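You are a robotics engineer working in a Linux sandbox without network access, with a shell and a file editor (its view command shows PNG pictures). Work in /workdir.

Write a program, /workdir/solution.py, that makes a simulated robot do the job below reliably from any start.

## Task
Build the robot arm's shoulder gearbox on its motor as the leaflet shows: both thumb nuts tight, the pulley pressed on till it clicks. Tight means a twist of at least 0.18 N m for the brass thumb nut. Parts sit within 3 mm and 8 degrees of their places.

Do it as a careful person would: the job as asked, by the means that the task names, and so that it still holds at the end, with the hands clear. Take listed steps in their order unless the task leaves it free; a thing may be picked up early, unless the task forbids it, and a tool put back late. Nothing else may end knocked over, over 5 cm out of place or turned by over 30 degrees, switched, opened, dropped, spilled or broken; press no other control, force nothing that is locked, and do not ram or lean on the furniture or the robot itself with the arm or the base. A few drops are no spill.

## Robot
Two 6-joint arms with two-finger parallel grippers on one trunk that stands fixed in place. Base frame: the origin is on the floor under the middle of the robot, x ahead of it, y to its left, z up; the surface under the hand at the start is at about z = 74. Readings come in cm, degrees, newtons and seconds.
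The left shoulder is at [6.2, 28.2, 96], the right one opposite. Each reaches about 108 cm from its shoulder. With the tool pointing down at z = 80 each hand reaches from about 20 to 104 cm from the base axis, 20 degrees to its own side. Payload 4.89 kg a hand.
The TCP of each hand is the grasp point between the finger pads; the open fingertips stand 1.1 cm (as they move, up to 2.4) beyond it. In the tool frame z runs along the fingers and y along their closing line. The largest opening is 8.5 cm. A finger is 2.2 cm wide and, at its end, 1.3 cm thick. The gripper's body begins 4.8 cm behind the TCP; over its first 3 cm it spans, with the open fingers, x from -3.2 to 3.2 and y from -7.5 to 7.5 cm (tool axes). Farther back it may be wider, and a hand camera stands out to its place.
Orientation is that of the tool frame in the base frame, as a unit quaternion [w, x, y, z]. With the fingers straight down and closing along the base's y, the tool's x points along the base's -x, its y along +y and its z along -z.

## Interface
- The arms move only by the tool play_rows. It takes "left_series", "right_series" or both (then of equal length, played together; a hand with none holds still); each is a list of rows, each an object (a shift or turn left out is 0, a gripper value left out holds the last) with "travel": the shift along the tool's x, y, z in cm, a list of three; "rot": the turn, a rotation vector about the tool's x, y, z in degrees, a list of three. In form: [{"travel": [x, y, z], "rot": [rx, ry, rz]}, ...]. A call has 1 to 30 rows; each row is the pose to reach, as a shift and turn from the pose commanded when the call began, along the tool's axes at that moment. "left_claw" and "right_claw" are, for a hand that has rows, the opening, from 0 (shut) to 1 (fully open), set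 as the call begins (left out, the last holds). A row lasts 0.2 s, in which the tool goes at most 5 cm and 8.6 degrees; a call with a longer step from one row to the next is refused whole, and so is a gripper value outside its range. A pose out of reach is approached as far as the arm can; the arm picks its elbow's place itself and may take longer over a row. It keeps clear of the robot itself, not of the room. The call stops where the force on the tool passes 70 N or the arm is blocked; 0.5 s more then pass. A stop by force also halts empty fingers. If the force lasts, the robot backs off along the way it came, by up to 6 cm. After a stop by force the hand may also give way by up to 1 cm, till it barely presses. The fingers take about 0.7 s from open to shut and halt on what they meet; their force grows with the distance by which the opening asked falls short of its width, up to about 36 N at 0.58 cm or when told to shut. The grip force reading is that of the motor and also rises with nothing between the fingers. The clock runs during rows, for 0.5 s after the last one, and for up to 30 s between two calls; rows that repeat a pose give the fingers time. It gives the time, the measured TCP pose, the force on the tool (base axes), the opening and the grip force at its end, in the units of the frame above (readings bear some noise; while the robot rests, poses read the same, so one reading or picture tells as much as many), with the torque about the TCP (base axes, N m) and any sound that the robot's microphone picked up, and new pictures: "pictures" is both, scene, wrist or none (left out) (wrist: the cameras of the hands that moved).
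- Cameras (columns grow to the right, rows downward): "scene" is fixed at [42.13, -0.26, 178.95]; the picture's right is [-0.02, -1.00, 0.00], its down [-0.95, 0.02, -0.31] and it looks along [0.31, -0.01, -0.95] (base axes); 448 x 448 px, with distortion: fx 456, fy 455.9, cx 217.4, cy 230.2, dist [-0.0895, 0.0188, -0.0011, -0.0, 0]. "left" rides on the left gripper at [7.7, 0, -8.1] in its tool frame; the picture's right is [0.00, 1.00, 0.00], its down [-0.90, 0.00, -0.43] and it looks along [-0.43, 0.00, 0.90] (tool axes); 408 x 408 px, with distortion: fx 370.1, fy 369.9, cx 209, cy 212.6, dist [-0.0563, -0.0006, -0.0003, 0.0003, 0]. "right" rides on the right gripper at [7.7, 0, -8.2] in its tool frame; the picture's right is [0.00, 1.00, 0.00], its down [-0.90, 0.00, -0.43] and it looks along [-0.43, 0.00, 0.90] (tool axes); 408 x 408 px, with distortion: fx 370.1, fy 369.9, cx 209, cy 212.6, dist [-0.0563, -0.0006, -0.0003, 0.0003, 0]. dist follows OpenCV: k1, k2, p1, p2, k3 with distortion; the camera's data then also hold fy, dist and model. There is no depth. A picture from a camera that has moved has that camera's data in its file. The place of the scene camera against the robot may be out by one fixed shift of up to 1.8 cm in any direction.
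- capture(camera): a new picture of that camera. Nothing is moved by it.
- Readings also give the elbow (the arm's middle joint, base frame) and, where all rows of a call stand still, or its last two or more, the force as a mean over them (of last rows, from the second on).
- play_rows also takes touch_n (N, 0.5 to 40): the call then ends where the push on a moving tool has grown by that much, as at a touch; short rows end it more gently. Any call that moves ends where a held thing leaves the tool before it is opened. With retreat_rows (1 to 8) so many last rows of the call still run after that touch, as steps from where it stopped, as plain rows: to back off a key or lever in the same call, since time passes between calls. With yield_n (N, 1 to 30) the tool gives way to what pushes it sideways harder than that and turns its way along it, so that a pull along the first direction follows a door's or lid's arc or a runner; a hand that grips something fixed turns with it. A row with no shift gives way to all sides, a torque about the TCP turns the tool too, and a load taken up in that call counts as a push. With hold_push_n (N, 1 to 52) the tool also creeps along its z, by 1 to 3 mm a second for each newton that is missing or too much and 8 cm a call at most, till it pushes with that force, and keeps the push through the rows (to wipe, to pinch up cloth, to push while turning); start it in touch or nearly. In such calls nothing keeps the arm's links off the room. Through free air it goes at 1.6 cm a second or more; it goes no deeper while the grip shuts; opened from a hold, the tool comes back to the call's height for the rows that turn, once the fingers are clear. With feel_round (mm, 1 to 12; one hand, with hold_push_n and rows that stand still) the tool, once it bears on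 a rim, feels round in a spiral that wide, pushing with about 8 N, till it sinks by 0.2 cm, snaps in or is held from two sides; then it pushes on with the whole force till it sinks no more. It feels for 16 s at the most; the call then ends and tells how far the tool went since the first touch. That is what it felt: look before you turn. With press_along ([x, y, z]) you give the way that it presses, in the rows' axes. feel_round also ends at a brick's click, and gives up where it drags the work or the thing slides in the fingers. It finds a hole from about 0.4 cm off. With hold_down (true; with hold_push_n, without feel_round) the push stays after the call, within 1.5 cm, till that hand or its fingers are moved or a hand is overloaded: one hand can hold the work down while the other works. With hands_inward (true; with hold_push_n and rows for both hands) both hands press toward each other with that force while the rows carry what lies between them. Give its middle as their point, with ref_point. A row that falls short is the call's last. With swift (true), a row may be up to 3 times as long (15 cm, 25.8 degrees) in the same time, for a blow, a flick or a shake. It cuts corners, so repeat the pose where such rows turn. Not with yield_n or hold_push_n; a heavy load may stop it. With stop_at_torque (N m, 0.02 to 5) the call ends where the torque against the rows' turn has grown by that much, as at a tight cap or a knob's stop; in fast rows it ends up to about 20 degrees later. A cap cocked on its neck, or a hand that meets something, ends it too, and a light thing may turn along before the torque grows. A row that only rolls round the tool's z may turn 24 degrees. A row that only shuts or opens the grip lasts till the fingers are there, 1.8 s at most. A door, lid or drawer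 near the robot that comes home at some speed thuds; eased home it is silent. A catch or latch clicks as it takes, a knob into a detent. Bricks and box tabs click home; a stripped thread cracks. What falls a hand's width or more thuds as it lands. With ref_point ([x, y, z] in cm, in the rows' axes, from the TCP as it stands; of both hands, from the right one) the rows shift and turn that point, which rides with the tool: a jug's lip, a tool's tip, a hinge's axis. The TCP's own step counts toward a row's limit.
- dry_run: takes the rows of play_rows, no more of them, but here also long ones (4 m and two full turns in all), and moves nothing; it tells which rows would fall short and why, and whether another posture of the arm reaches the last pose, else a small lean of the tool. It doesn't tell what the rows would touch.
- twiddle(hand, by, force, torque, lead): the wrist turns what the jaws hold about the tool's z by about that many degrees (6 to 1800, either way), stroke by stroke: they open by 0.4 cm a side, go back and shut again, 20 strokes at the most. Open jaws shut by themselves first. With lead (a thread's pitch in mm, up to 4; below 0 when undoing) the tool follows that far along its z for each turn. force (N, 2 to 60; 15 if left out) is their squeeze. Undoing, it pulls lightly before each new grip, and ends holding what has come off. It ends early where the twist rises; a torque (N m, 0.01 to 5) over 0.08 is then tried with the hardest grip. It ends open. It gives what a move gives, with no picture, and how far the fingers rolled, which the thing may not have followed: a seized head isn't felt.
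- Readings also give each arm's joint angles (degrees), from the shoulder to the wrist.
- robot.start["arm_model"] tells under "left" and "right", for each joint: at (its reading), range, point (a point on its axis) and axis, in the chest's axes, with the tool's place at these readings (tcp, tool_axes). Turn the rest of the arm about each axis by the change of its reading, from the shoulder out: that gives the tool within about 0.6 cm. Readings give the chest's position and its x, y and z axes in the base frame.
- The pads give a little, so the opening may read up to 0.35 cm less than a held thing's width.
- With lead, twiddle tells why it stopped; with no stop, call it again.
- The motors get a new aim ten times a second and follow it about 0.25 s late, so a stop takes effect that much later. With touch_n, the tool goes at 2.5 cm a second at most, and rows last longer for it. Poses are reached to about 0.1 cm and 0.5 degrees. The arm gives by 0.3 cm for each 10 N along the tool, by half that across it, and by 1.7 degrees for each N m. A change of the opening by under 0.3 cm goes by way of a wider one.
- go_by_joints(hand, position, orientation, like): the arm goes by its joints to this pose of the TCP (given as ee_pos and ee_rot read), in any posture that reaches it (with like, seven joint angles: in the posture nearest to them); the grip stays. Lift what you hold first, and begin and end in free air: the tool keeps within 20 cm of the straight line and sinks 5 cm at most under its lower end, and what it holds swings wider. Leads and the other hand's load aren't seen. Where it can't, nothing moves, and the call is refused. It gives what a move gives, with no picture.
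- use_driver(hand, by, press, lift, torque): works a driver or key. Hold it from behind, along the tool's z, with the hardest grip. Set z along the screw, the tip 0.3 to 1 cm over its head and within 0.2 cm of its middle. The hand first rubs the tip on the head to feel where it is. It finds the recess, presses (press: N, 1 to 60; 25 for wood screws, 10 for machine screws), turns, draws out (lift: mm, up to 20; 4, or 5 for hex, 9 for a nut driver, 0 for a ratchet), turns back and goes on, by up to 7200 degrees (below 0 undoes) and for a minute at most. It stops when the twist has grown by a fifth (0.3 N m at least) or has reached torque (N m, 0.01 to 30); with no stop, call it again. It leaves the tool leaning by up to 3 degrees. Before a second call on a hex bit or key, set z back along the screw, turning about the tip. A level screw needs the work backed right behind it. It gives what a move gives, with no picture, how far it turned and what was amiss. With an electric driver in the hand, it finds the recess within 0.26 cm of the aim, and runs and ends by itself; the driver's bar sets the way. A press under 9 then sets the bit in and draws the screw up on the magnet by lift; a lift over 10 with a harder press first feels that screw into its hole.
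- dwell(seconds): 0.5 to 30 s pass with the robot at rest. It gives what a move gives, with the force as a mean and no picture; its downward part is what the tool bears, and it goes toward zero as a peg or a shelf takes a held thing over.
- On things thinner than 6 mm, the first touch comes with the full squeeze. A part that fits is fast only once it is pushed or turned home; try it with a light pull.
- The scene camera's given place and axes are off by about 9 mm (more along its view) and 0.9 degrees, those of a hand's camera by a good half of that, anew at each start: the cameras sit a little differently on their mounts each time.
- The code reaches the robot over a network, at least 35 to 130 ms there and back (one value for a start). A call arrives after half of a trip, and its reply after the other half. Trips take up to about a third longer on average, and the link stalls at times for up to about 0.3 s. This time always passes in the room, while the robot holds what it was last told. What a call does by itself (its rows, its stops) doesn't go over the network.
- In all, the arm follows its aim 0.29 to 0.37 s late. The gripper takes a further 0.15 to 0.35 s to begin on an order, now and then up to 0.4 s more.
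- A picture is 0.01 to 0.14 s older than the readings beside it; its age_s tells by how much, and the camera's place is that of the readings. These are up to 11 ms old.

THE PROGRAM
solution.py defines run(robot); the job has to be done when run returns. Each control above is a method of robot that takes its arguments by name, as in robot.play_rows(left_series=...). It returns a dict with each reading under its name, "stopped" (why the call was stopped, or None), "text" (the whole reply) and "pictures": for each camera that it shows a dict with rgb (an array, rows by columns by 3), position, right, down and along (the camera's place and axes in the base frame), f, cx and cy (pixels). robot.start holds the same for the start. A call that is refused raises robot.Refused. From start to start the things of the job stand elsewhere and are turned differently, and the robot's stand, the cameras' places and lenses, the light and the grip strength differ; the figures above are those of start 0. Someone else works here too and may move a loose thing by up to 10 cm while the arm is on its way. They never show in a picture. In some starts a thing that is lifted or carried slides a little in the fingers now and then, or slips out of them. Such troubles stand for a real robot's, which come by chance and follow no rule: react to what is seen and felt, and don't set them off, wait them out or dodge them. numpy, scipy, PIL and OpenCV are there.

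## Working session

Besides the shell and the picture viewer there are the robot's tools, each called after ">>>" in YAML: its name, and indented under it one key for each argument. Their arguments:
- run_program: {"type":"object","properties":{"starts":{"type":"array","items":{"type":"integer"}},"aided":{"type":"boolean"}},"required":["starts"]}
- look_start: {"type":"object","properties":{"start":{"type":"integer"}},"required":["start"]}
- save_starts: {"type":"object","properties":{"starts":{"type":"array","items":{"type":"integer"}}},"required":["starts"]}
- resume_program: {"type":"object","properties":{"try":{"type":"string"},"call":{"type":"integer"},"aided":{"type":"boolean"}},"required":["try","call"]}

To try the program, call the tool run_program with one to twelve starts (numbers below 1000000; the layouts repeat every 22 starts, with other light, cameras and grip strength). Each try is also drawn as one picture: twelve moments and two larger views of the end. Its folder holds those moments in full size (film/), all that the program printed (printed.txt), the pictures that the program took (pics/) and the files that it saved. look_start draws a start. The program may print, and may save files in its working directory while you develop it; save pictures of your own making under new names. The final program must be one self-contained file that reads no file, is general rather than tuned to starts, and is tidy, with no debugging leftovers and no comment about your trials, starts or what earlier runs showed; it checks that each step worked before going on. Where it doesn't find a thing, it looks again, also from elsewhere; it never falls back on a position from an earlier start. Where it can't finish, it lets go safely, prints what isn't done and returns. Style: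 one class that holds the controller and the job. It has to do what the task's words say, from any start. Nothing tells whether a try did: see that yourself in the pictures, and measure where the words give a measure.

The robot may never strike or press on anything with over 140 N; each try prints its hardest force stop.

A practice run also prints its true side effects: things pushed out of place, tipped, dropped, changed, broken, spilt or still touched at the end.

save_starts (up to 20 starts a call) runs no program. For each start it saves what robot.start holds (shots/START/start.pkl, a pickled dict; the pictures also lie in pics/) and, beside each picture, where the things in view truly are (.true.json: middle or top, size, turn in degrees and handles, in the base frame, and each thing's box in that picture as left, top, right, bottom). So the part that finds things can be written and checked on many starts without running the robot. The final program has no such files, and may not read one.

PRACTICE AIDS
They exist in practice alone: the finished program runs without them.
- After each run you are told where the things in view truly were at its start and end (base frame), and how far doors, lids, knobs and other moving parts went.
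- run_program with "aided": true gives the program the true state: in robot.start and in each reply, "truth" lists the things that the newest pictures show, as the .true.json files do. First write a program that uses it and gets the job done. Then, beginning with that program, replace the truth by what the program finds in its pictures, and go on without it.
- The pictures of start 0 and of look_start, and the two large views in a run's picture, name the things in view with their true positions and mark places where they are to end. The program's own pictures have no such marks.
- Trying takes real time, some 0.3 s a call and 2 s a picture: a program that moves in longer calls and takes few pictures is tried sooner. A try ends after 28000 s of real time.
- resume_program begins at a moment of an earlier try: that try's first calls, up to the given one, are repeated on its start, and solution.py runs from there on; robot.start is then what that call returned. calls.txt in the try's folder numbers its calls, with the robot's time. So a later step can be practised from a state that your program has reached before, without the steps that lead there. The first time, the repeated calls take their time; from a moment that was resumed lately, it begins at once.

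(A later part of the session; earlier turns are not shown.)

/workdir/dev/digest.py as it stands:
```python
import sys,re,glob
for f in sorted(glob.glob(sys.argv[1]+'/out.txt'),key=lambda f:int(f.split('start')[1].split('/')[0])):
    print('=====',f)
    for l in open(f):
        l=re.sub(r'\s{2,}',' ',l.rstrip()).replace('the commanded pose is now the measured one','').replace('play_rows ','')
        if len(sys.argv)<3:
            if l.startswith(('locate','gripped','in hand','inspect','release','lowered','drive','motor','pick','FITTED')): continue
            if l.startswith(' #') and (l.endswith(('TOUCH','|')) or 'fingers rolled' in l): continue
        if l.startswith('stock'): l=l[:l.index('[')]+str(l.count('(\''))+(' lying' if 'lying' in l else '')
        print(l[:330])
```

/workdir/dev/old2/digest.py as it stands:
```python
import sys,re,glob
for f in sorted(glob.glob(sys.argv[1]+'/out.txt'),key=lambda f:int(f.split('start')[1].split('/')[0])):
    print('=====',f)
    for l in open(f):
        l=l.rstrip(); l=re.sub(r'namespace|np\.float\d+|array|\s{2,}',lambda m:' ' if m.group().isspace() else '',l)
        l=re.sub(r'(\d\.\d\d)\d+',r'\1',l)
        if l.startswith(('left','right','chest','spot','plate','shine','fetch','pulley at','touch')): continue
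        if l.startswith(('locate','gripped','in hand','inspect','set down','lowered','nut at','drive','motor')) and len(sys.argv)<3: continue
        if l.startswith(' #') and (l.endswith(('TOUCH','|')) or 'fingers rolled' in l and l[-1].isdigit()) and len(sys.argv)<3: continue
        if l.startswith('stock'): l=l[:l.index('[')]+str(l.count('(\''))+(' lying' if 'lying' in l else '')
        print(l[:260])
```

View /workdir/runs/029_start111/film.png

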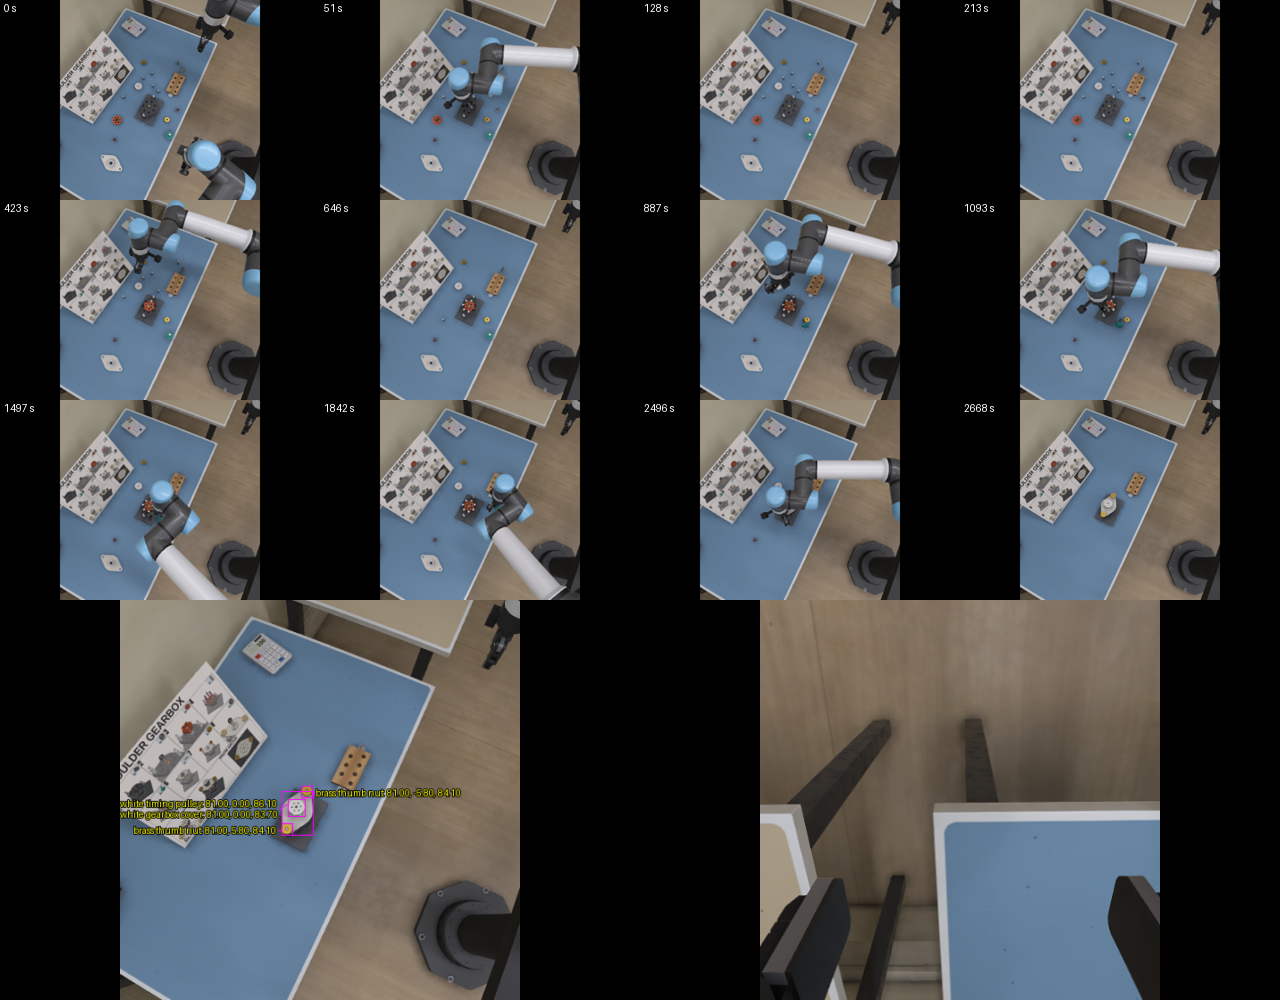

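```bash
cd /workdir/dev; python digest.py '../runs/029_start111' all | awk '/examine 553/,/missed the lying rotor/' | cut -c1-260; python digest.py '../runs/029_start111' all | awk '/examine 632/,/missed the lying rotor/' | cut -c1-260;  python digest.py '../runs/029_start111' all | awk '/examine 850/,/FITTED rotor/' | cut -c1-260; echo; python digest.py '../runs/029_start120' all | awk '/FITTED rotor/,/FITTED cover/' | cut -c1-260; echo;  python digest.py '../runs/029_start121' all | awk '/stock 202/,/put_aside 305/' | cut -c1-260
```

```text
examine 553 [('lying rotor', [70.9, 4.2, 0.0], 0.91)] -> [('lying rotor', [72.3, 3.4, 0.0], 0.91)] 282.12
pick 553 1003.6 lying rotor [72.34 3.39 73.99] left 3 [102.12 58. 0. ] 0.18
 #559 t=1015.0 l {'touch_n': 4.0} pos=[72.14, 4.89, 78.93] F=[-2.0, 0.4, 1.1] w=2.19 | stopped in row 10 (left hand): TOUCH
Trouble: the fingers missed the lying rotor.
examine 632 [('lying rotor', [72.5, 3.5, 0.0], 0.9)] -> [('lying rotor', [72.5, 3.5, 0.0], 0.9)] 280.44
pick 632 1169.7 lying rotor [72.46 3.5 73.99] left 3 [100.44 58. 0. ] 0.31
 #638 t=1180.8 l {'touch_n': 4.0} pos=[72.21, 4.95, 78.87] F=[0.1, -0.4, 0.1] w=2.22 | stopped in row 10 (left hand): TOUCH
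Trouble: the fingers missed the lying rotor.
examine 850 [('lying rotor', [72.8, -4.1, 0.0], 0.89)] -> [('lying rotor', [72.8, -5.1, 0.0], 0.92)] -86.88
pick 850 1639.1 lying rotor [72.76 -5.12 73.99] right 3 [-86.88 50. -0. ] 0.14
gripped 860 1.21 [-1.23 0. 2.54]
put_aside 860 lying rotor [72.66 -5.16 75.99]
 #866 t=1679.4 r {'touch_n': 3.0} pos=[66.99, 14.57, 76.58] F=[-0.5, 0.4, 1.7] w=1.21 | stopped in row 3 (right hand): TOUCH
release 866 lying rotor [67.56 13.56 74.01]
put down 868 [('lying rotor', [67.6, 13.6, 0.0], 0.0)]
search 885 4 [('rotor', [68.6, 11.7, 0.3], 0.49), ('lying rotor', [67.6, 13.5, -0.1], 0.88), ('leaning rotor', [69.8, 9.1, -0.2], 0.76)]
examine 885 [('lying rotor', [67.6, 13.6, 0.0], 0.0)] -> [('lying rotor', [67.6, 13.5, 0.0], 0.88)] 118.56
pick 885 1714.3 lying rotor [67.62 13.47 73.99] left 0 [118.56 61.5 0. ] 0.55
gripped 894 1.19 [ 2.74 -0. 4.33]
put_aside 894 rotor [69.4 10.45 78.69]
 #898 t=1742.6 l {'touch_n': 3.0} pos=[67.3, 12.29, 79.02] F=[-0.4, 0.0, -0.1] w=1.19 | stopped in row 3 (left hand): TOUCH
release 898 rotor [68.89 11.87 74.17]
put down 900 [('rotor', [68.9, 11.9, 0.0], 0.0)]
locate 904 rotor [68.89 11.87 73.99] [0.21 0.03 0. ] -0.0 0.88 0.9
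pick 904 1751.3 rotor [69.1 11.91 73.99] left 0 [-10. 0. 0.] 6.12
in hand 911 rotor [69.08 11.83 73.99] [-0.31 0.04 0. ] -0.0 0.49 0.42
gripped 912 1.2 [0.08 0. 5. ]
drive pins 917 37.5 1.22
in hand 921 rotor [80.95 -0.08 84.63] [-0.25 0.15 0. ] 0.0 0.47 0.4
 #929 t=1796.5 l {'touch_n': 8.0} pos=[81.02, -0.03, 86.13] F=[-0.7, 0.0, 0.8] w=1.15 | stopped in row 3 (left hand): TOUCH
 #930 t=1813.8 l {'hold_push_n': 12.0, 'feel_round': 2.0} pos=[81.05, 0.01, 86.11] F=[-0.9, -0.3, 8.0] w=1.15 | the left tool went since the first touch: [0.04, 0.05, 0.0]
 #933 t=1817.8 l {'touch_n': 8.0} pos=[81.07, -0.05, 86.12] F=[-0.6, 0.4, 1.6] w=1.15 | stopped in row 3 (left hand): TOUCH
 #934 t=1823.8 l {'hold_push_n': 12.0, 'feel_round': 3.0} pos=[80.86, 0.02, 86.12] F=[0.4, -1.1, 2.4] w=1.15 | the left tool went since the first touch: [-0.21, 0.08, 0.02] stopped in row 3 (left hand): it sank and bears again, or is held from two sides; 
 #938 t=1829.0 l {'touch_n': 8.0} pos=[81.05, -0.01, 86.1] F=[-0.5, 0.6, 0.7] w=1.15 | stopped in row 3 (left hand): TOUCH
 #939 t=1834.8 l {'hold_push_n': 12.0, 'feel_round': 4.0} pos=[80.86, 0.02, 86.12] F=[0.6, 0.0, 1.1] w=1.15 | the left tool went since the first touch: [-0.19, 0.05, 0.02] stopped in row 3 (left hand): it sank and bears again, or is held from two sides; 
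Trouble: the rotor did not go into its seat.
put_aside 941 rotor [81.03 -0.02 83.54]
 #944 t=1846.4 l {'touch_n': 3.0} pos=[67.59, -7.54, 79.59] F=[0.3, 0.5, 1.3] w=1.15 | stopped in row 3 (left hand): TOUCH
release 944 rotor [67.59 -7.5 74.59]
put down 946 [('rotor', [67.6, -7.5, 0.0], 0.0)]
locate 951 rotor [67.59 -7.5 73.99] [ 0.02 -0.03 0. ] 0.0 0.88 0.85
pick 951 1862.1 rotor [67.61 -7.53 73.99] right 0 [20. 0. 0.] 6.12
in hand 958 rotor [67.6 -7.51 73.99] [-0.25 -0.13 0. ] -0.0 0.46 0.4
gripped 959 1.21 [ 0. -0. 5.02]
drive pins 964 51.0 1.25
in hand 968 rotor [81.08 -0.1 84.61] [-0.24 -0.08 0. ] 0.0 0.46 0.42
lowered 976 rotor [ 0.02 -0.02 -0.08] [-1.3 -0.2 5.5] [12.17 0.46 0.05]
release 976 rotor [81.01 -0.03 80.76]
inspect 981 rotor [80.99 -0.02 80.84] [-0.01 -0.03 0. ] -0.0 0.87 0.71
FITTED rotor 10 1914.0

FITTED rotor 10 804.1
locate 458 cover [93.49 38.56 73.95] [-0.04 -0. 0. ] 167.8 1.0 0.99
pick 458 810.5 cover [93.45 38.56 73.95] left 0 [10. 0. 0.] 4.44
in hand 465 cover [93.44 38.59 73.95] [-0.07 -0.02 0. ] 167.66 0.72 0.46
gripped 466 3.34 [-0.02 -0. 3.22]
in hand 468 cover [85.88 5.06 88.24] [-0.11 0.02 0. ] 89.34 0.66 0.41
 #477 t=844.1 l {'touch_n': 8.0} pos=[85.99, 5.01, 87.85] F=[0.5, -1.3, -0.1] w=3.32 | stopped in row 3 (left hand): TOUCH
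 #478 t=848.9 l {'hold_push_n': 12.0, 'feel_round': 2.0} pos=[85.81, 4.82, 87.04] F=[1.5, -0.2, 0.8] w=3.32 | the left tool went since the first touch: [-0.18, -0.19, -0.83] stopped in row 3 (left hand): it sank and bears again, or is held from two sides; 
 #482 t=858.3 l {'hold_push_n': 12.0, 'feel_round': 3.0} pos=[85.7, 4.79, 87.02] F=[0.8, 1.0, -0.2] w=3.32 | the left tool went since the first touch: [-0.17, -0.12, -0.09] stopped in row 3 (left hand): it sank and bears again, or is held from two sides; 
 #486 t=879.2 l {'hold_push_n': 12.0, 'feel_round': 4.0} pos=[85.51, 4.81, 86.96] F=[-1.5, -7.5, 9.2] w=3.36 | the left tool went since the first touch: [-0.41, -0.07, -0.04]
Trouble: the cover did not go into its seat.
put_aside 488 cover [85.98 5.21 85.83]
 #492 t=892.1 l {'touch_n': 3.0} pos=[85.94, 25.48, 77.22] F=[-0.4, 0.2, 1.0] w=3.33 | stopped in row 3 (left hand): TOUCH
release 492 cover [85.96 25.5 74. ]
put down 494 [('cover', [86.0, 25.5, 0.0], 0.0)]
locate 498 cover [85.96 25.5 73.95] [-0.02 0.01 0. ] 154.12 0.96 0.94
pick 498 900.6 cover [85.94 25.51 73.95] left 0 [0. 0. 0.] 4.44
in hand 505 cover [85.94 25.5 73.95] [ 0.01 -0.03 0. ] 154.03 0.66 0.45
gripped 506 3.38 [0.15 0. 3.14]
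in hand 508 cover [86.29 4.97 88.43] [-0.04 -0.01 0. ] 90.15 0.67 0.45
lowered 520 cover [0.06 0.04 0.05] [-0.7 1.1 6.6] [-64.11 -0.24 0.69]
release 520 cover [86.05 5.06 82.8 ]
inspect 525 cover [85.99 5.02 82.75] [0.02 0.02 0. ] 90.29 0.78 0.81
FITTED cover 11 944.1

stock 202 set() 12
locate 207 pin [69.74 6.9 73.97] [ 0.02 -0.03 0. ] 0.0 1.0 1.0
pick 207 393.5 pin [69.76 6.87 73.97] left 0 [-20. 0. 0.] 3.69
in hand 214 pin [69.79 6.94 73.97] [ 0.05 -0.01 0. ] -0.0 0.9 0.47
gripped 215 1.21 [-0.06 -0. 4.81]
in hand 217 pin [82.4 12.82 83.39] [ 0.05 -0.01 0. ] -0.0 0.19 0.22
lowered 226 pin [ 0.01 0.03 -0.01] [-0.3 0. 7.4] [-80.34 0. 0. ]
release 226 pin [82.38 12.92 79.36]
inspect 231 pin [82.37 12.88 79.37] [0.03 0.06 0. ] 0.0 1.0 0.84
FITTED pin 4 430.6
locate 235 pin [71.99 13.5 73.97] [ 0. -0.01 0. ] 0.0 1.0 1.0
pick 235 438.7 pin [71.99 13.49 73.97] left 0 [-10. 0. 0.] 3.48
in hand 242 pin [72. 13.54 73.97] [ 0.06 -0.01 0. ] 0.0 0.77 0.53
gripped 243 1.21 [-0.03 -0. 4.82]
in hand 245 pin [79.61 12.92 83.31] [-0.15 -0.13 0. ] 0.0 0.51 0.59
 #254 t=467.8 l {'touch_n': 8.0} pos=[79.64, 12.81, 84.55] F=[0.3, 0.3, 0.9] w=1.21 | stopped in row 3 (left hand): TOUCH
 #255 t=485.2 l {'hold_push_n': 12.0, 'feel_round': 2.0} pos=[79.55, 12.81, 84.44] F=[3.1, -0.8, 7.8] w=1.21 | the left tool went since the first touch: [-0.08, 0.0, -0.08]
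 #259 t=506.4 l {'hold_push_n': 12.0, 'feel_round': 3.0} pos=[79.55, 12.91, 84.16] F=[-1.3, -3.2, 8.3] w=1.16 | the left tool went since the first touch: [-0.07, 0.07, -0.28]
lowered 259 pin [-0.02 0.02 -0.03] [-1.3 -3.2 8.3] [28.6 0.06 -0.22]
release 259 pin [79.58 12.9 79.34]
inspect 264 pin [79.6 12.88 79.37] [-0.01 0.04 0. ] 0.0 1.0 1.0
FITTED pin 5 513.5
locate 268 pin [79.64 -3.45 73.97] [-0.04 0.05 0. ] -0.0 1.0 1.0
pick 268 521.2 pin [79.6 -3.4 73.97] left 0 [-40. 0. 0.] 1.23
in hand 275 pin [79.58 -3.42 73.97] [ 0.13 -0.17 0. ] 0.0 0.97 0.44
gripped 276 1.16 [-0. 0. 4.9]
in hand 278 pin [83.55 7.9 83.29] [ 0.09 -0.03 0. ] 0.0 0.56 0.34
 #287 t=552.6 l {'touch_n': 8.0} pos=[83.49, 8.02, 84.25] F=[-0.1, -0.3, 0.9] w=1.16 | stopped in row 3 (left hand): TOUCH
lowered 287 pin [ 0.01 -0.03 -0.02] [-0.1 -0.3 0.9] [-0.23 -0.12 -0.46]
release 287 pin [83.5 7.98 79.35]
inspect 292 pin [83.49 8.01 79.37] [0.02 0.04 0. ] -0.0 1.0 0.81
FITTED pin 6 559.3
locate 296 pin [95.39 14.7 73.97] [0.01 0.03 0. ] 0.0 1.0 0.94
pick 296 565.7 pin [95.39 14.73 73.97] left 1 [-10. -10. -0.] 2.81
gripped 305 1.18 [0.8 0. 4.96]
put_aside 305 pin [95.33 14.79 75.84]
```

>>> run_program:
  starts: [122,123,124,125,126,127,128,129,130,131,133,141]

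```text
start 122: the program ran to its end; ended at 1937 s after 894 calls; force stops 0; side effects: none; picture: runs/030_start122/film.png
truly, at the start (base frame, cm): steel bearing middle [67.1, 19.9, 74.6], turned 163.0 degrees; steel bearing middle [71.9, 20.0, 74.6], turned -148.0 degrees; orange lobed disc middle [77.1, 47.8, 74.6], turned 39.0 degrees; steel ring pin middle [97.4, 3.6, 75.7], turned 96.0 degrees; steel ring pin middle [92.5, 5.6, 75.7], turned 17.0 degrees; steel ring pin middle [72.2, 11.5, 75.7], turned 56.0 degrees; steel ring pin middle [88.3, -3.2, 75.7], turned 167.0 degrees; steel ring pin middle [65.3, -0.3, 75.7], turned 152.0 degrees; steel ring pin middle [68.2, 24.4, 75.7], turned 123.0 degrees; steel ring pin middle [75.4, -16.5, 74.6], turned -169.0 degrees; teal output rotor middle [73.4, 33.2, 76.8], turned -8.0 degrees; white gearbox cover middle [87.8, 41.4, 74.8], turned -103.0 degrees; brass thumb nut middle [66.8, -13.6, 74.7], turned -8.0 degrees; brass thumb nut middle [82.5, -17.5, 74.7], turned 87.0 degrees; white timing pulley middle [92.4, 19.2, 74.9], turned 18.0 degrees; shoulder motor middle [81.0, 15.0, 79.3], turned -90.0 degrees
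truly, at the end (base frame, cm): steel ring pin middle [77.9, 15.7, 81.1], turned 131.0 degrees; white gearbox cover middle [81.1, 15.0, 83.7], turned -90.0 degrees; brass thumb nut middle [81.0, 20.8, 84.1], turned 108.0 degrees; brass thumb nut middle [81.0, 9.2, 84.1], turned 97.0 degrees; white timing pulley middle [81.0, 15.0, 86.1], turned 29.0 degrees
Trouble: the rotor did not go into its seat.
Trouble: the cover slipped out of the fingers.
Trouble: the nut slipped out of the fingers.
The gearbox is built: both nuts are tight and the pulley has clicked.

start 123: the program ran to its end; ended at 1309 s after 602 calls; force stops 0; side effects: none; picture: runs/030_start123/film.png
truly, at the start (base frame, cm): steel bearing middle [92.6, -10.2, 74.6], turned 105.0 degrees; steel bearing middle [66.7, 18.3, 74.6], turned -109.0 degrees; orange lobed disc middle [64.2, -9.1, 74.6], turned -86.0 degrees; steel ring pin middle [69.1, -32.9, 75.7], turned -176.0 degrees; steel ring pin middle [88.3, -31.9, 75.7], turned -89.0 degrees; steel ring pin middle [93.7, -16.5, 75.7], turned 121.0 degrees; steel ring pin middle [83.8, -16.4, 75.7], turned 97.0 degrees; steel ring pin middle [69.3, -18.2, 75.7], turned 139.0 degrees; steel ring pin middle [65.1, -3.9, 75.7], turned 63.0 degrees; steel ring pin middle [85.0, -33.4, 75.7], turned 63.0 degrees; teal output rotor middle [66.7, 24.6, 76.8], turned -117.0 degrees; white gearbox cover middle [82.8, 15.7, 74.8], turned 166.0 degrees; brass thumb nut middle [63.7, 7.0, 74.7], turned 150.0 degrees; brass thumb nut middle [92.6, -4.3, 74.7], turned 167.0 degrees; white timing pulley middle [86.2, -22.2, 74.9], turned 81.0 degrees; shoulder motor middle [81.0, 0.0, 79.3], turned -90.0 degrees
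truly, at the end (base frame, cm): steel bearing middle [81.0, 0.0, 84.4], turned 116.0 degrees; steel ring pin middle [78.5, -2.0, 81.1], turned 62.0 degrees; steel ring pin middle [77.9, 0.7, 81.1], turned 123.0 degrees; teal output rotor middle [81.0, 0.0, 83.5], turned -152.0 degrees; white gearbox cover middle [81.0, 0.0, 83.7], turned 90.0 degrees; brass thumb nut middle [81.0, -5.8, 84.1], turned 116.0 degrees; brass thumb nut middle [81.0, 5.8, 84.1], turned 138.0 degrees; white timing pulley middle [81.0, 0.0, 86.1], turned 90.0 degrees
Trouble: the pin slid in the fingers.
The gearbox is built: both nuts are tight and the pulley has clicked.

start 124: the program ran to its end; ended at 1456 s after 678 calls; force stops 0; side effects: none; picture: runs/030_start124/film.png
truly, at the start (base frame, cm): steel bearing middle [92.8, 27.9, 74.6], turned -59.0 degrees; steel bearing middle [101.9, -9.7, 74.6], turned -158.0 degrees; orange lobed disc middle [72.5, -13.1, 74.6], turned 96.0 degrees; steel ring pin middle [97.6, -10.1, 75.7], turned -89.0 degrees; steel ring pin middle [86.4, -28.7, 75.7], turned -154.0 degrees; steel ring pin middle [72.5, -4.2, 75.7], turned 38.0 degrees; steel ring pin middle [77.9, -11.5, 75.7], turned -108.0 degrees; steel ring pin middle [72.8, -0.5, 75.7], turned -26.0 degrees; steel ring pin middle [89.2, -35.1, 75.7], turned -23.0 degrees; steel ring pin middle [89.8, -19.9, 75.7], turned 73.0 degrees; teal output rotor middle [72.1, 15.2, 76.8], turned 102.0 degrees; white gearbox cover middle [84.0, 13.5, 74.8], turned 60.0 degrees; brass thumb nut middle [72.6, -38.3, 74.7], turned -51.0 degrees; brass thumb nut middle [71.2, -32.8, 74.7], turned -96.0 degrees; white timing pulley middle [91.2, -27.3, 74.9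], turned 78.0 degrees
truly, at the end (base frame, cm): steel bearing middle [86.0, -5.0, 84.4], turned -147.0 degrees; steel ring pin middle [82.9, -4.3, 81.1], turned 48.0 degrees; teal output rotor middle [86.0, -5.0, 83.5], turned 91.0 degrees; white gearbox cover middle [86.0, -4.9, 83.7], turned 90.0 degrees; brass thumb nut middle [86.0, -10.8, 84.1], turned -52.0 degrees; brass thumb nut middle [86.0, 0.8, 84.1], turned -113.0 degrees; white timing pulley middle [86.0, -5.0, 86.1], turned 90.0 degrees
Trouble: the fingers missed the bearing.
The gearbox is built: both nuts are tight and the pulley has clicked.

start 125: the program ran to its end; ended at 2010 s after 897 calls; force stops 0; side effects: none; picture: runs/030_start125/film.png
truly, at the start (base frame, cm): steel bearing middle [72.5, -11.2, 74.6], turned 68.0 degrees; steel bearing middle [75.0, 8.2, 74.6], turned -106.0 degrees; orange lobed disc middle [79.0, 32.7, 74.6], turned -64.0 degrees; steel ring pin middle [71.8, -2.5, 75.7], turned -109.0 degrees; steel ring pin middle [70.6, -6.4, 75.7], turned 50.0 degrees; steel ring pin middle [89.5, -10.6, 75.7], turned -177.0 degrees; steel ring pin middle [68.8, -12.2, 75.7], turned -89.0 degrees; steel ring pin middle [99.1, 10.7, 75.7], turned -12.0 degrees; steel ring pin middle [95.0, -16.7, 75.7], turned -36.0 degrees; steel ring pin middle [83.2, -29.0, 75.7], turned 10.0 degrees; teal output rotor middle [74.6, 14.5, 76.8], turned 76.0 degrees; white gearbox cover middle [94.6, 23.3, 74.8], turned -98.0 degrees; brass thumb nut middle [91.8, -26.3, 74.7], turned -166.0 degrees; brass thumb nut middle [89.1, -16.0, 74.7], turned 1.0 degrees; white timing pulley middle [109.3, -16.8, 74.9], turned -45.0 degrees; shoulder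 motor middle [86.0, 5.0, 79.3], turned -90.0 degrees
truly, at the end (base frame, cm): steel ring pin middle [82.9, 5.7, 81.1], turned 29.0 degrees; white gearbox cover middle [86.0, 5.0, 83.7], turned -91.0 degrees; brass thumb nut middle [86.0, -0.8, 84.1], turned 178.0 degrees; brass thumb nut middle [86.0, 10.8, 84.1], turned 10.0 degrees; white timing pulley middle [86.0, 5.0, 86.1], turned 90.0 degrees
Trouble: the pin slipped out of the fingers.
Trouble: the pin slipped out of the fingers.
Trouble: the pin slipped out of the fingers.
Trouble: the pin slipped out of the fingers.
Trouble: the pin slipped out of the fingers.
The gearbox is built: both nuts are tight and the pulley has clicked.

start 126: the program ran to its end; ended at 1411 s after 640 calls; force stops 0; side effects: none; picture: runs/030_start126/film.png
truly, at the start (base frame, cm): steel bearing middle [90.3, 22.2, 74.6], turned 147.0 degrees; steel bearing middle [81.0, 25.1, 74.6], turned -88.0 degrees; orange lobed disc middle [71.8, 7.2, 74.6], turned -169.0 degrees; steel ring pin middle [86.5, -6.8, 75.7], turned -136.0 degrees; steel ring pin middle [98.0, -14.2, 75.7], turned -39.0 degrees; steel ring pin middle [78.9, 18.6, 75.7], turned -132.0 degrees; steel ring pin middle [70.8, -14.3, 75.7], turned 35.0 degrees; steel ring pin middle [93.4, -10.2, 75.7], turned 110.0 degrees; steel ring pin middle [70.6, -2.1, 75.7], turned 4.0 degrees; steel ring pin middle [90.2, -6.9, 75.7], turned -56.0 degrees; teal output rotor middle [78.7, 34.5, 76.8], turned -163.0 degrees; white gearbox cover middle [91.5, 35.7, 74.8], turned 161.0 degrees; brass thumb nut middle [77.5, -31.3, 74.7], turned -9.0 degrees; brass thumb nut middle [98.5, 5.6, 74.7], turned -172.0 degrees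; white timing pulley middle [89.2, -17.5, 74.9], turned -3.0 degrees; shoulder motor middle [86.0, 5.0, 79.3], turned -90.0 degrees
truly, at the end (base frame, cm): steel ring pin middle [82.9, 5.7, 81.1], turned -56.0 degrees; white gearbox cover middle [86.0, 5.0, 83.7], turned 90.0 degrees; brass thumb nut middle [86.0, -0.8, 84.1], turned -36.0 degrees; brass thumb nut middle [86.0, 10.8, 84.1], turned -169.0 degrees; white timing pulley middle [86.0, 5.0, 86.1], turned 30.0 degrees
Trouble: the hand has no room at the seat of the pin.
The gearbox is built: both nuts are tight and the pulley has clicked.

start 127: the program ran to its end; ended at 1495 s after 602 calls; force stops 0; side effects: none; picture: runs/030_start127/film.png
truly, at the start (base frame, cm): steel bearing middle [68.0, 26.8, 74.6], turned -106.0 degrees; steel bearing middle [72.8, 2.3, 74.6], turned 1.0 degrees; orange lobed disc middle [68.8, 38.9, 74.6], turned -159.0 degrees; steel ring pin middle [96.2, 4.9, 75.7], turned 156.0 degrees; steel ring pin middle [90.4, 9.8, 75.7], turned 161.0 degrees; steel ring pin middle [66.7, 4.9, 75.7], turned -123.0 degrees; steel ring pin middle [69.5, 0.6, 75.7], turned -20.0 degrees; steel ring pin middle [69.4, 22.5, 75.7], turned -139.0 degrees; steel ring pin middle [94.5, -9.1, 75.7], turned -83.0 degrees; steel ring pin middle [90.6, -21.5, 75.7], turned -31.0 degrees; teal output rotor middle [72.8, 47.0, 76.8], turned 123.0 degrees; white gearbox cover middle [80.8, 30.0, 74.8], turned 97.0 degrees; brass thumb nut middle [66.2, -15.0, 74.7], turned -39.0 degrees; brass thumb nut middle [96.2, 20.2, 74.7], turned 66.0 degrees; white timing pulley middle [75.5, -26.4, 74.9], turned 166.0 degrees; shoulder motor middle [81.0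, 10.0, 79.3], turned -90.0 degrees
truly, at the end (base frame, cm): steel ring pin middle [77.9, 10.7, 81.1], turned -1.0 degrees; white gearbox cover middle [80.9, 10.0, 83.7], turned 90.0 degrees; brass thumb nut middle [81.0, 4.2, 84.1], turned -29.0 degrees; brass thumb nut middle [81.0, 15.8, 84.1], turned 49.0 degrees; white timing pulley middle [81.0, 10.0, 86.1], turned -149.0 degrees
The gearbox is built: both nuts are tight and the pulley has clicked.

start 128: the program ran to its end; ended at 1224 s after 544 calls; force stops 0; side effects: none; picture: runs/030_start128/film.png
truly, at the start (base frame, cm): steel bearing middle [82.8, -11.0, 74.6], turned 77.0 degrees; steel bearing middle [70.2, 14.5, 74.6], turned -158.0 degrees; orange lobed disc middle [78.7, 15.0, 74.6], turned 25.0 degrees; steel ring pin middle [93.5, -8.9, 75.7], turned -176.0 degrees; steel ring pin middle [68.5, 0.0, 75.7], turned -82.0 degrees; steel ring pin middle [92.6, -16.1, 75.7], turned 6.0 degrees; steel ring pin middle [84.3, -18.7, 75.7], turned 100.0 degrees; steel ring pin middle [65.9, -18.4, 75.7], turned 40.0 degrees; steel ring pin middle [64.0, -12.6, 75.7], turned 41.0 degrees; steel ring pin middle [66.2, 8.6, 75.7], turned -39.0 degrees; teal output rotor middle [64.8, 14.2, 76.8], turned -90.0 degrees; white gearbox cover middle [79.2, 29.5, 74.8], turned -19.0 degrees; brass thumb nut middle [67.1, -5.0, 74.7], turned -60.0 degrees; brass thumb nut middle [67.1, -24.0, 74.7], turned 62.0 degrees; white timing pulley middle [95.1, -25.1, 74.9], turned 158.0 degrees; shoulder motor middle [81.0, 0.0, 79.3], turned -90.0 degrees
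truly, at the end (base frame, cm): steel bearing middle [81.0, 0.0, 84.4], turned -168.0 degrees; steel ring pin middle [77.9, 0.7, 81.1], turned 51.0 degrees; teal output rotor middle [81.0, 0.0, 83.5], turned -89.0 degrees; white gearbox cover middle [81.0, 0.0, 83.7], turned -89.0 degrees; brass thumb nut middle [81.0, -5.8, 84.1], turned -94.0 degrees; brass thumb nut middle [81.0, 5.8, 84.1], turned 78.0 degrees; white timing pulley middle [81.0, 0.0, 86.1], turned 150.0 degrees
The gearbox is built: both nuts are tight and the pulley has clicked.

start 129: the program ran to its end; ended at 1380 s after 648 calls; force stops 0; side effects: none; picture: runs/030_start129/film.png
truly, at the start (base frame, cm): steel bearing middle [81.2, 26.8, 74.6], turned 161.0 degrees; steel bearing middle [93.7, 43.8, 74.6], turned 65.0 degrees; orange lobed disc middle [84.2, 32.2, 74.6], turned -90.0 degrees; steel ring pin middle [77.4, 12.7, 75.7], turned -154.0 degrees; steel ring pin middle [95.1, 11.0, 75.7], turned 11.0 degrees; steel ring pin middle [96.2, -0.1, 75.7], turned 143.0 degrees; steel ring pin middle [75.2, 3.5, 75.7], turned -65.0 degrees; steel ring pin middle [96.1, 15.5, 75.7], turned 138.0 degrees; steel ring pin middle [71.6, 20.1, 75.7], turned 53.0 degrees; steel ring pin middle [85.7, -18.3, 75.7], turned 11.0 degrees; teal output rotor middle [87.5, 41.7, 76.8], turned 33.0 degrees; white gearbox cover middle [95.3, 28.4, 74.8], turned -104.0 degrees; brass thumb nut middle [88.5, -10.9, 74.7], turned 46.0 degrees; brass thumb nut middle [101.0, 8.6, 74.7], turned -34.0 degrees; white timing pulley middle [93.0, -16.9, 74.9], turned 103.0 degrees; shoulder motor middle [86.0, 10.0, 79.3], turned -90.0 degrees
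truly, at the end (base frame, cm): steel ring pin middle [83.5, 8.0, 81.1], turned 128.0 degrees; steel ring pin middle [82.9, 10.7, 81.1], turned -104.0 degrees; white gearbox cover middle [86.0, 10.0, 83.7], turned -90.0 degrees; brass thumb nut middle [86.0, 4.2, 84.1], turned 27.0 degrees; brass thumb nut middle [86.0, 15.8, 84.1], turned -22.0 degrees; white timing pulley middle [86.0, 10.0, 86.1], turned 150.0 degrees
The gearbox is built: both nuts are tight and the pulley has clicked.

start 130: the program ran to its end; ended at 1717 s after 695 calls; force stops 0; side effects: none; picture: runs/030_start130/film.png
truly, at the start (base frame, cm): steel bearing middle [86.9, 29.7, 74.6], turned 4.0 degrees; steel bearing middle [81.0, 22.8, 74.6], turned 106.0 degrees; orange lobed disc middle [74.5, 30.5, 74.6], turned 176.0 degrees; steel ring pin middle [70.0, 4.5, 75.7], turned -93.0 degrees; steel ring pin middle [92.4, -1.3, 75.7], turned -119.0 degrees; steel ring pin middle [79.0, -25.1, 75.7], turned 101.0 degrees; steel ring pin middle [96.8, -13.4, 75.7], turned 125.0 degrees; steel ring pin middle [83.4, -12.2, 75.7], turned -108.0 degrees; steel ring pin middle [85.6, -15.4, 75.7], turned 51.0 degrees; steel ring pin middle [70.1, -4.1, 75.7], turned -9.0 degrees; teal output rotor middle [86.8, 23.7, 76.8], turned 164.0 degrees; white gearbox cover middle [88.0, 44.8, 74.8], turned -105.0 degrees; brass thumb nut middle [71.5, 17.1, 74.7], turned 100.0 degrees; brass thumb nut middle [91.7, -8.8, 74.7], turned -86.0 degrees; white timing pulley middle [94.5, -22.4, 74.9], turned 13.0 degrees; shoulder motor middle [86.0, 10.0, 79.3], turned -90.0 degrees
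truly, at the end (base frame, cm): steel ring pin middle [82.8, 10.8, 81.1], turned -14.0 degrees; white gearbox cover middle [86.0, 10.0, 83.7], turned -90.0 degrees; brass thumb nut middle [86.0, 4.2, 84.1], turned 93.0 degrees; brass thumb nut middle [86.0, 15.8, 84.1], turned -92.0 degrees; white timing pulley middle [86.0, 10.0, 86.1], turned 31.0 degrees
Trouble: the fingers missed the disc.
The gearbox is built: both nuts are tight and the pulley has clicked.

start 131: the program ran to its end; ended at 1313 s after 600 calls; force stops 0; side effects: none; picture: runs/030_start131/film.png
truly, at the start (base frame, cm): steel bearing middle [91.1, 29.3, 74.6], turned -11.0 degrees; steel bearing middle [66.8, 17.7, 74.6], turned 50.0 degrees; orange lobed disc middle [78.1, 15.1, 74.6], turned -142.0 degrees; steel ring pin middle [95.0, -37.2, 75.7], turned 87.0 degrees; steel ring pin middle [87.7, -27.5, 75.7], turned 92.0 degrees; steel ring pin middle [81.2, -28.5, 75.7], turned -167.0 degrees; steel ring pin middle [68.3, -33.5, 75.7], turned -27.0 degrees; steel ring pin middle [91.2, -18.1, 75.7], turned 26.0 degrees; steel ring pin middle [70.8, -8.0, 75.7], turned 85.0 degrees; steel ring pin middle [80.9, -18.3, 75.7], turned -21.0 degrees; teal output rotor middle [96.5, 2.7, 76.8], turned -119.0 degrees; white gearbox cover middle [92.9, 14.6, 74.8], turned -88.0 degrees; brass thumb nut middle [94.6, -4.8, 74.7], turned 156.0 degrees; brass thumb nut middle [86.0, -17.8, 74.7], turned 157.0 degrees; white timing pulley middle [68.0, -13.0, 74.9], turned -170.0 degrees; shoulder motor middle [81.0, -5.0, 79.3], turned -90.0 degrees
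truly, at the end (base frame, cm): steel bearing middle [81.0, -5.0, 84.4], turned -30.0 degrees; steel ring pin middle [77.9, -4.3, 81.1], turned 3.0 degrees; teal output rotor middle [81.0, -5.0, 83.5], turned -150.0 degrees; white gearbox cover middle [81.1, -5.0, 83.7], turned -90.0 degrees; brass thumb nut middle [81.0, 0.8, 84.1], turned 93.0 degrees; brass thumb nut middle [81.0, -10.8, 84.1], turned 135.0 degrees; white timing pulley middle [81.0, -5.0, 86.1], turned -150.0 degrees
Trouble: the hand has no room at the seat of the pin.
Trouble: the hand has no room at the seat of the pin.
The gearbox is built: both nuts are tight and the pulley has clicked.

start 133: the program ran to its end; ended at 1584 s after 689 calls; force stops 0; side effects: none; picture: runs/030_start133/film.png
truly, at the start (base frame, cm): steel bearing middle [90.7, 24.0, 74.6], turned -66.0 degrees; steel bearing middle [66.4, -6.9, 74.6], turned -164.0 degrees; orange lobed disc middle [95.0, 13.7, 74.6], turned -56.0 degrees; steel ring pin middle [93.0, -15.7, 75.7], turned -38.0 degrees; steel ring pin middle [89.8, -20.8, 75.7], turned 92.0 degrees; steel ring pin middle [78.4, -34.3, 75.7], turned 5.0 degrees; steel ring pin middle [81.2, -12.1, 75.7], turned 175.0 degrees; steel ring pin middle [98.0, 0.1, 75.7], turned -87.0 degrees; steel ring pin middle [85.6, -13.7, 75.7], turned -79.0 degrees; steel ring pin middle [74.1, -31.5, 74.6], turned -2.0 degrees; teal output rotor middle [64.4, 8.5, 76.8], turned 11.0 degrees; white gearbox cover middle [86.3, 35.8, 74.8], turned -6.0 degrees; brass thumb nut middle [69.4, 1.1, 74.7], turned -44.0 degrees; brass thumb nut middle [98.1, -25.8, 74.7], turned -136.0 degrees; white timing pulley middle [93.5, -9.8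, 74.9], turned 111.0 degrees; shoulder motor middle [81.0, 0.0, 79.3], turned -90.0 degrees
truly, at the end (base frame, cm): steel bearing middle [81.0, 0.0, 84.4], turned -88.0 degrees; steel ring pin middle [77.9, 0.7, 81.1], turned 155.0 degrees; teal output rotor middle [81.0, 0.0, 83.5], turned 30.0 degrees; white gearbox cover middle [81.0, 0.0, 83.7], turned -90.0 degrees; brass thumb nut middle [81.0, -5.8, 84.1], turned -78.0 degrees; brass thumb nut middle [81.0, 5.8, 84.1], turned -129.0 degrees; white timing pulley middle [81.0, 0.0, 86.1], turned 90.0 degrees
Trouble: the pin slipped out of the fingers.
Trouble: the nut slipped out of the fingers.
The gearbox is built: both nuts are tight and the pulley has clicked.

start 141: the program ran to its end; ended at 1630 s after 749 calls; force stops 0; side effects: none; picture: runs/030_start141/film.png
truly, at the start (base frame, cm): steel bearing middle [73.8, 34.3, 74.6], turned 73.0 degrees; steel bearing middle [69.2, 26.3, 74.6], turned 97.0 degrees; orange lobed disc middle [91.6, 29.2, 74.6], turned 171.0 degrees; steel ring pin middle [67.0, -1.5, 75.7], turned 62.0 degrees; steel ring pin middle [81.5, -16.9, 75.7], turned 121.0 degrees; steel ring pin middle [87.1, -1.7, 75.7], turned 99.0 degrees; steel ring pin middle [76.6, 2.1, 74.8], turned -94.0 degrees; steel ring pin middle [76.7, 11.9, 75.7], turned 24.0 degrees; steel ring pin middle [73.4, 2.1, 75.7], turned 130.0 degrees; steel ring pin middle [87.4, -11.1, 75.7], turned 95.0 degrees; teal output rotor middle [71.2, 16.5, 76.8], turned 41.0 degrees; white gearbox cover middle [86.7, 44.2, 74.8], turned 49.0 degrees; brass thumb nut middle [98.4, 20.7, 74.7], turned -155.0 degrees; brass thumb nut middle [98.5, 9.4, 74.7],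 turned -62.0 degrees; white timing pulley middle [72.1, -7.1, 74.9], turned -168.0 degrees
truly, at the end (base frame, cm): steel ring pin middle [83.5, 13.0, 81.1], turned 163.0 degrees; steel ring pin middle [82.8, 15.7, 81.1], turned 158.0 degrees; white gearbox cover middle [86.0, 15.1, 83.7], turned 90.0 degrees; brass thumb nut middle [86.0, 9.2, 84.1], turned -158.0 degrees; brass thumb nut middle [86.0, 20.8, 84.1], turned -137.0 degrees; white timing pulley middle [86.0, 15.0, 86.1], turned -150.0 degrees
Trouble: the fingers missed the lying pin.
The gearbox is built: both nuts are tight and the pulley has clicked.
```

```bash
cd /workdir/dev; mkdir -p good1; cp a_head.py b_parts.py c_class.py d_stock.py e_job.py good1/; python digest.py '../runs/030_start*' | grep -v -e '^put_aside' -e '^put down' -e 'heard: snap' -e '^The gearbox' | cut -c1-240
```

```text
===== ../runs/030_start122/out.txt
survey 78 {'pin'} 14 [('lying pin', [75.4, -16.5, 0.0], 0.91)]
stock 88 set() 15 lying
 #452 t=789.8 l {'hold_push_n': 12.0, 'feel_round': 2.0} pos=[80.84, 15.01, 86.24] F=[4.0, -0.2, 6.4] w=1.16 | the left tool went since the first touch: [-0.06, 0.04, 0.0]
 #456 t=800.2 l {'hold_push_n': 12.0, 'feel_round': 3.0} pos=[80.78, 15.03, 86.25] F=[1.0, -0.2, 1.4] w=1.16 | the left tool went since the first touch: [-0.15, -0.02, 0.02] stopped in row 3 (left hand): it sank and bears again, or is held 
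 #461 t=811.2 l {'hold_push_n': 12.0, 'feel_round': 4.0} pos=[80.75, 15.05, 86.26] F=[2.1, 0.2, 0.0] w=1.16 | the left tool went since the first touch: [-0.16, 0.01, 0.02] stopped in row 3 (left hand): it sank and bears again, or is held fr
Trouble: the rotor did not go into its seat.
 #516 t=913.4 l {} pos=[84.86, 30.68, 85.8] F=[-0.2, -0.8, 0.0] w=0.0 | stopped in row 11 (left hand): the held thing left the tool; 
Trouble: the cover slipped out of the fingers.
survey 546 set() 5 []
stock 546 set() 5
 #591 t=1061.2 l {} pos=[77.89, 4.46, 87.64] F=[-0.9, -0.8, 0.3] w=0.01 | stopped in row 18 (left hand): the held thing left the tool; 
Trouble: the nut slipped out of the fingers.
survey 615 {'nut'} 3 []
search_all 625 {'nut'} [('lying nut', [76.0, 6.1, -0.1], 0.71), ('lying nut', [75.8, 6.2, -0.0], 0.68), ('nut', [75.8, 6.0, 0.3], 0.58), ('nut', [76.0, 5.9, 0.1], 0.51)]
search 641 4 [('nut', [76.0, 6.1, -0.0], 0.55), ('lying nut', [76.0, 6.1, 0.1], 0.68)]
examine 641 [('lying nut', [76.0, 6.1, -0.1], 0.71)] -> [('lying nut', [76.0, 6.1, 0.0], 0.68)] 73.32
stock 641 set() 4 lying
search 707 4 [('nut', [75.9, 6.3, 0.1], 0.55), ('lying nut', [75.9, 6.1, -0.0], 0.69)]
examine 707 [('lying nut', [76.0, 6.1, 0.0], 0.68)] -> [('lying nut', [75.9, 6.1, 0.0], 0.69)] 79.44
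search 739 4 [('nut', [69.0, 8.9, 0.1], 0.5), ('lying nut', [69.1, 9.0, -0.1], 0.66)]
examine 739 [('lying nut', [69.0, 9.0, 0.0], 0.0)] -> [('lying nut', [69.1, 9.0, 0.0], 0.66)] 120.0
search 790 4 [('nut', [67.6, 10.6, -0.0], 0.5), ('lying nut', [67.6, 10.4, -0.1], 0.66)]
examine 790 [('lying nut', [67.6, 10.4, 0.0], 0.0)] -> [('lying nut', [67.6, 10.4, 0.0], 0.66)] 120.0
DONE 1937.0 894
===== ../runs/030_start123/out.txt
survey 80 set() 15 []
stock 85 set() 15
 #136 t=259.6 r {'hold_push_n': 12.0, 'feel_round': 2.0} pos=[81.08, -0.16, 82.85] F=[0.9, -0.3, 1.6] w=5.06 | the right tool went since the first touch: [0.11, 0.13, -0.01] stopped in row 3 (right hand): it sank and bears again, or is held
Trouble: the pin slid in the fingers.
DONE 1308.6 602
===== ../runs/030_start124/out.txt
survey 80 {'pin'} 14 []
search_all 88 {'pin'} [('pin', [77.7, -11.5, -0.1], 0.7), ('lying pin', [77.2, -11.5, 2.3], 0.27), ('lying pin', [80.6, -24.8, 2.5], 0.26), ('lying pin', [80.4, -26.3, 2.5], 0.21)]
search 97 4 [('pin', [77.9, -11.5, -0.2], 0.73), ('lying pin', [77.7, -11.5, 2.3], 0.28)]
examine 97 [('pin', [77.7, -11.5, -0.1], 0.7)] -> [('pin', [77.9, -11.5, 0.0], 0.73)] 0.0
stock 97 set() 15
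Trouble: the fingers missed the bearing.
survey 138 {'pin'} 14 []
stock 141 set() 15
DONE 1455.8 678
===== ../runs/030_start125/out.txt
survey 78 {'pin'} 14 [('pin', [68.9, -12.2, 0.0], 0.99)]
stock 87 set() 15
 #137 t=272.8 l {'hold_push_n': 12.0, 'feel_round': 2.0} pos=[86.04, 4.85, 82.8] F=[-3.2, 2.5, 6.3] w=5.07 | the left tool went since the first touch: [0.1, 0.04, -0.02]
 #155 t=303.0 l {} pos=[81.81, 0.6, 88.59] F=[0.2, 0.9, 0.5] w=0.0 | stopped in row 13 (left hand): the held thing left the tool; 
Trouble: the pin slipped out of the fingers.
survey 185 {'pin'} 11 [('pin', [68.9, -12.2, 0.0], 0.99)]
search_all 202 {'pin'} [('pin', [79.0, -0.4, -0.2], 0.84), ('pin', [78.8, -0.5, -0.1], 0.64), ('lying pin', [78.8, -0.4, 2.5], 0.35), ('lying pin', [77.2, -0.0, 11.0], 0.29), ('pin', [77.4, -0.8, 8.7], 0.28), ('lying pin', [78.9, -0.5, 2.3]
search 216 4 [('pin', [78.8, -0.5, -0.1], 0.73), ('lying pin', [78.7, -0.4, 2.3], 0.28)]
examine 216 [('pin', [79.0, -0.4, -0.2], 0.84)] -> [('pin', [78.8, -0.5, 0.0], 0.73)] 0.0
stock 216 set() 13
 #257 t=514.6 l {'touch_n': 15.0} pos=[70.65, -6.38, 80.87] F=[0.0, 0.7, 1.0] w=0.0 | stopped in row 4 (left hand): the held thing left the tool; 
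Trouble: the pin slipped out of the fingers.
survey 287 {'pin'} 11 [('pin', [68.9, -12.2, 0.0], 0.99)]
stock 294 set() 12
 #415 t=796.7 l {} pos=[85.55, 15.85, 88.93] F=[-0.7, -0.5, -0.4] w=0.0 | stopped in row 9 (left hand): the held thing left the tool; 
Trouble: the pin slipped out of the fingers.
survey 445 set() 9 []
stock 445 set() 9
 #488 t=936.7 l {} pos=[82.26, -6.3, 81.88] F=[1.3, -0.2, -0.7] w=0.0 | stopped in row 9 (left hand): the held thing left the tool; 
Trouble: the pin slipped out of the fingers.
survey 518 {'pin'} 7 [('lying pin', [87.9, -12.2, 0.0], 0.96)]
stock 521 set() 8 lying
Trouble: the pin slipped out of the fingers.
survey 614 {'pin'} 6 [('lying pin', [88.1, -12.0, 0.0], 0.96)]
stock 623 set() 7 lying
DONE 2010.3 897
===== ../runs/030_start126/out.txt
survey 79 set() 15 []
stock 79 set() 15
Trouble: the hand has no room at the seat of the pin.
 #446 t=752.8 l {'hold_push_n': 12.0, 'feel_round': 2.0} pos=[86.1, 4.96, 85.76] F=[-0.8, 0.6, 1.6] w=1.22 | the left tool went since the first touch: [0.15, -0.07, 0.01] stopped in row 3 (left hand): it sank and bears again, or is held fro
DONE 1411.3 640
===== ../runs/030_start127/out.txt
survey 79 set() 15 []
stock 82 set() 15
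 #408 t=689.1 l {'hold_push_n': 12.0, 'feel_round': 2.0} pos=[81.03, 9.95, 85.88] F=[-0.6, -0.3, 1.7] w=1.12 | the left tool went since the first touch: [-0.01, -0.12, -0.81] stopped in row 3 (left hand): it sank and bears again, or is held
 #549 t=1396.3 l {'hold_push_n': 12.0, 'feel_round': 2.0} pos=[80.78, 10.0, 86.87] F=[2.0, 0.7, 7.6] w=1.93 | the left tool went since the first touch: [-0.16, -0.02, -0.1]
DONE 1494.8 602
===== ../runs/030_start128/out.txt
survey 80 {'pin'} 14 [('pin', [64.1, -12.6, 0.0], 1.0)]
stock 83 set() 15
DONE 1223.9 544
===== ../runs/030_start129/out.txt
survey 79 set() 16 []
stock 79 set() 15
DONE 1380.3 648
===== ../runs/030_start130/out.txt
survey 78 set() 15 []
stock 78 set() 15
Trouble: the fingers missed the disc.
survey 145 set() 14 []
stock 145 set() 14
DONE 1716.6 695
===== ../runs/030_start131/out.txt
survey 80 set() 15 []
stock 80 set() 15
Trouble: the hand has no room at the seat of the pin.
Trouble: the hand has no room at the seat of the pin.
DONE 1313.0 600
===== ../runs/030_start133/out.txt
survey 80 set() 15 [('lying pin', [74.1, -31.6, 0.0], 0.9)]
stock 80 set() 15
 #150 t=287.9 l {'hold_push_n': 12.0, 'feel_round': 2.0} pos=[81.07, -0.11, 82.72] F=[0.7, -1.2, 1.0] w=5.07 | the left tool went since the first touch: [0.01, 0.17, -1.29] stopped in row 3 (left hand): it sank and bears again, or is held f
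search 169 4 [('pin', [74.2, -30.8, -2.6], 0.37), ('pin', [72.4, -28.7, 2.5], 0.13), ('pin', [70.8, -27.1, -1.3], 0.11), ('lying pin', [74.2, -31.4, -0.1], 0.79), ('lying pin', [72.2, -28.9, 5.2], 0.14), ('lying pin', [70.7, -25.9, 0.9], 0.
examine 169 [('pin', [72.2, -28.9, 0.0], 0.91)] -> [('lying pin', [74.2, -31.4, 0.0], 0.79)] 90.0
 #367 t=670.2 r {'touch_n': 3.0} pos=[91.11, 11.98, 80.1] F=[0.1, 0.0, 0.0] w=0.0 | stopped in row 7 (right hand): the held thing left the tool; 
Trouble: the pin slipped out of the fingers.
survey 397 set() 7 [('pin', [115.7, 22.7, 0.0], 0.83)]
stock 397 set() 7
Trouble: the nut slipped out of the fingers.
survey 559 set() 3 []
stock 559 set() 3
DONE 1583.8 689
===== ../runs/030_start141/out.txt
survey 78 {'pin'} 12 [('pin', [66.9, -1.5, 0.0], 0.99), ('pin', [73.4, 2.1, 0.0], 0.9), ('lying pin', [75.5, 2.3, 0.0], 0.65)]
search 111 4 [('pin', [75.8, 2.3, -2.3], 0.36), ('pin', [75.3, -0.2, -2.8], 0.06), ('lying pin', [76.6, 2.2, 0.2], 0.76), ('lying pin', [75.5, -0.7, 0.5], 0.06)]
examine 111 [('lying pin', [75.5, 2.3, 0.0], 0.65)] -> [('lying pin', [76.6, 2.2, 0.0], 0.76)] 177.12
stock 111 set() 15 lying
Trouble: the fingers missed the lying pin.
survey 435 {'pin'} 6 [('lying pin', [75.5, 2.3, 0.0], 0.96)]
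search_all 445 {'pin'} [('lying pin', [75.4, 2.3, -0.1], 0.84), ('lying pin', [75.4, 2.2, 0.0], 0.83), ('lying pin', [75.3, 2.3, 0.1], 0.81), ('pin', [74.3, 2.3, -2.1], 0.35), ('pin', [76.0, 2.5, -2.0], 0.33), ('lying pin', [107.0, 30.7, 1.
search 461 4 [('pin', [75.3, 2.3, -2.1], 0.3), ('lying pin', [75.4, 2.3, 0.1], 0.81)]
examine 461 [('pin', [74.3, 2.3, -2.1], 0.35)] -> [('lying pin', [75.4, 2.3, 0.0], 0.81)] -4.56
stock 461 set() 7 lying
 #716 t=1576.7 l {'hold_push_n': 12.0, 'feel_round': 2.0} pos=[86.0, 15.08, 86.88] F=[0.5, 0.0, 0.9] w=1.97 | the left tool went since the first touch: [-0.02, 0.02, 0.0] stopped in row 3 (left hand): it sank and bears again, or is held fro
DONE 1629.7 749
```

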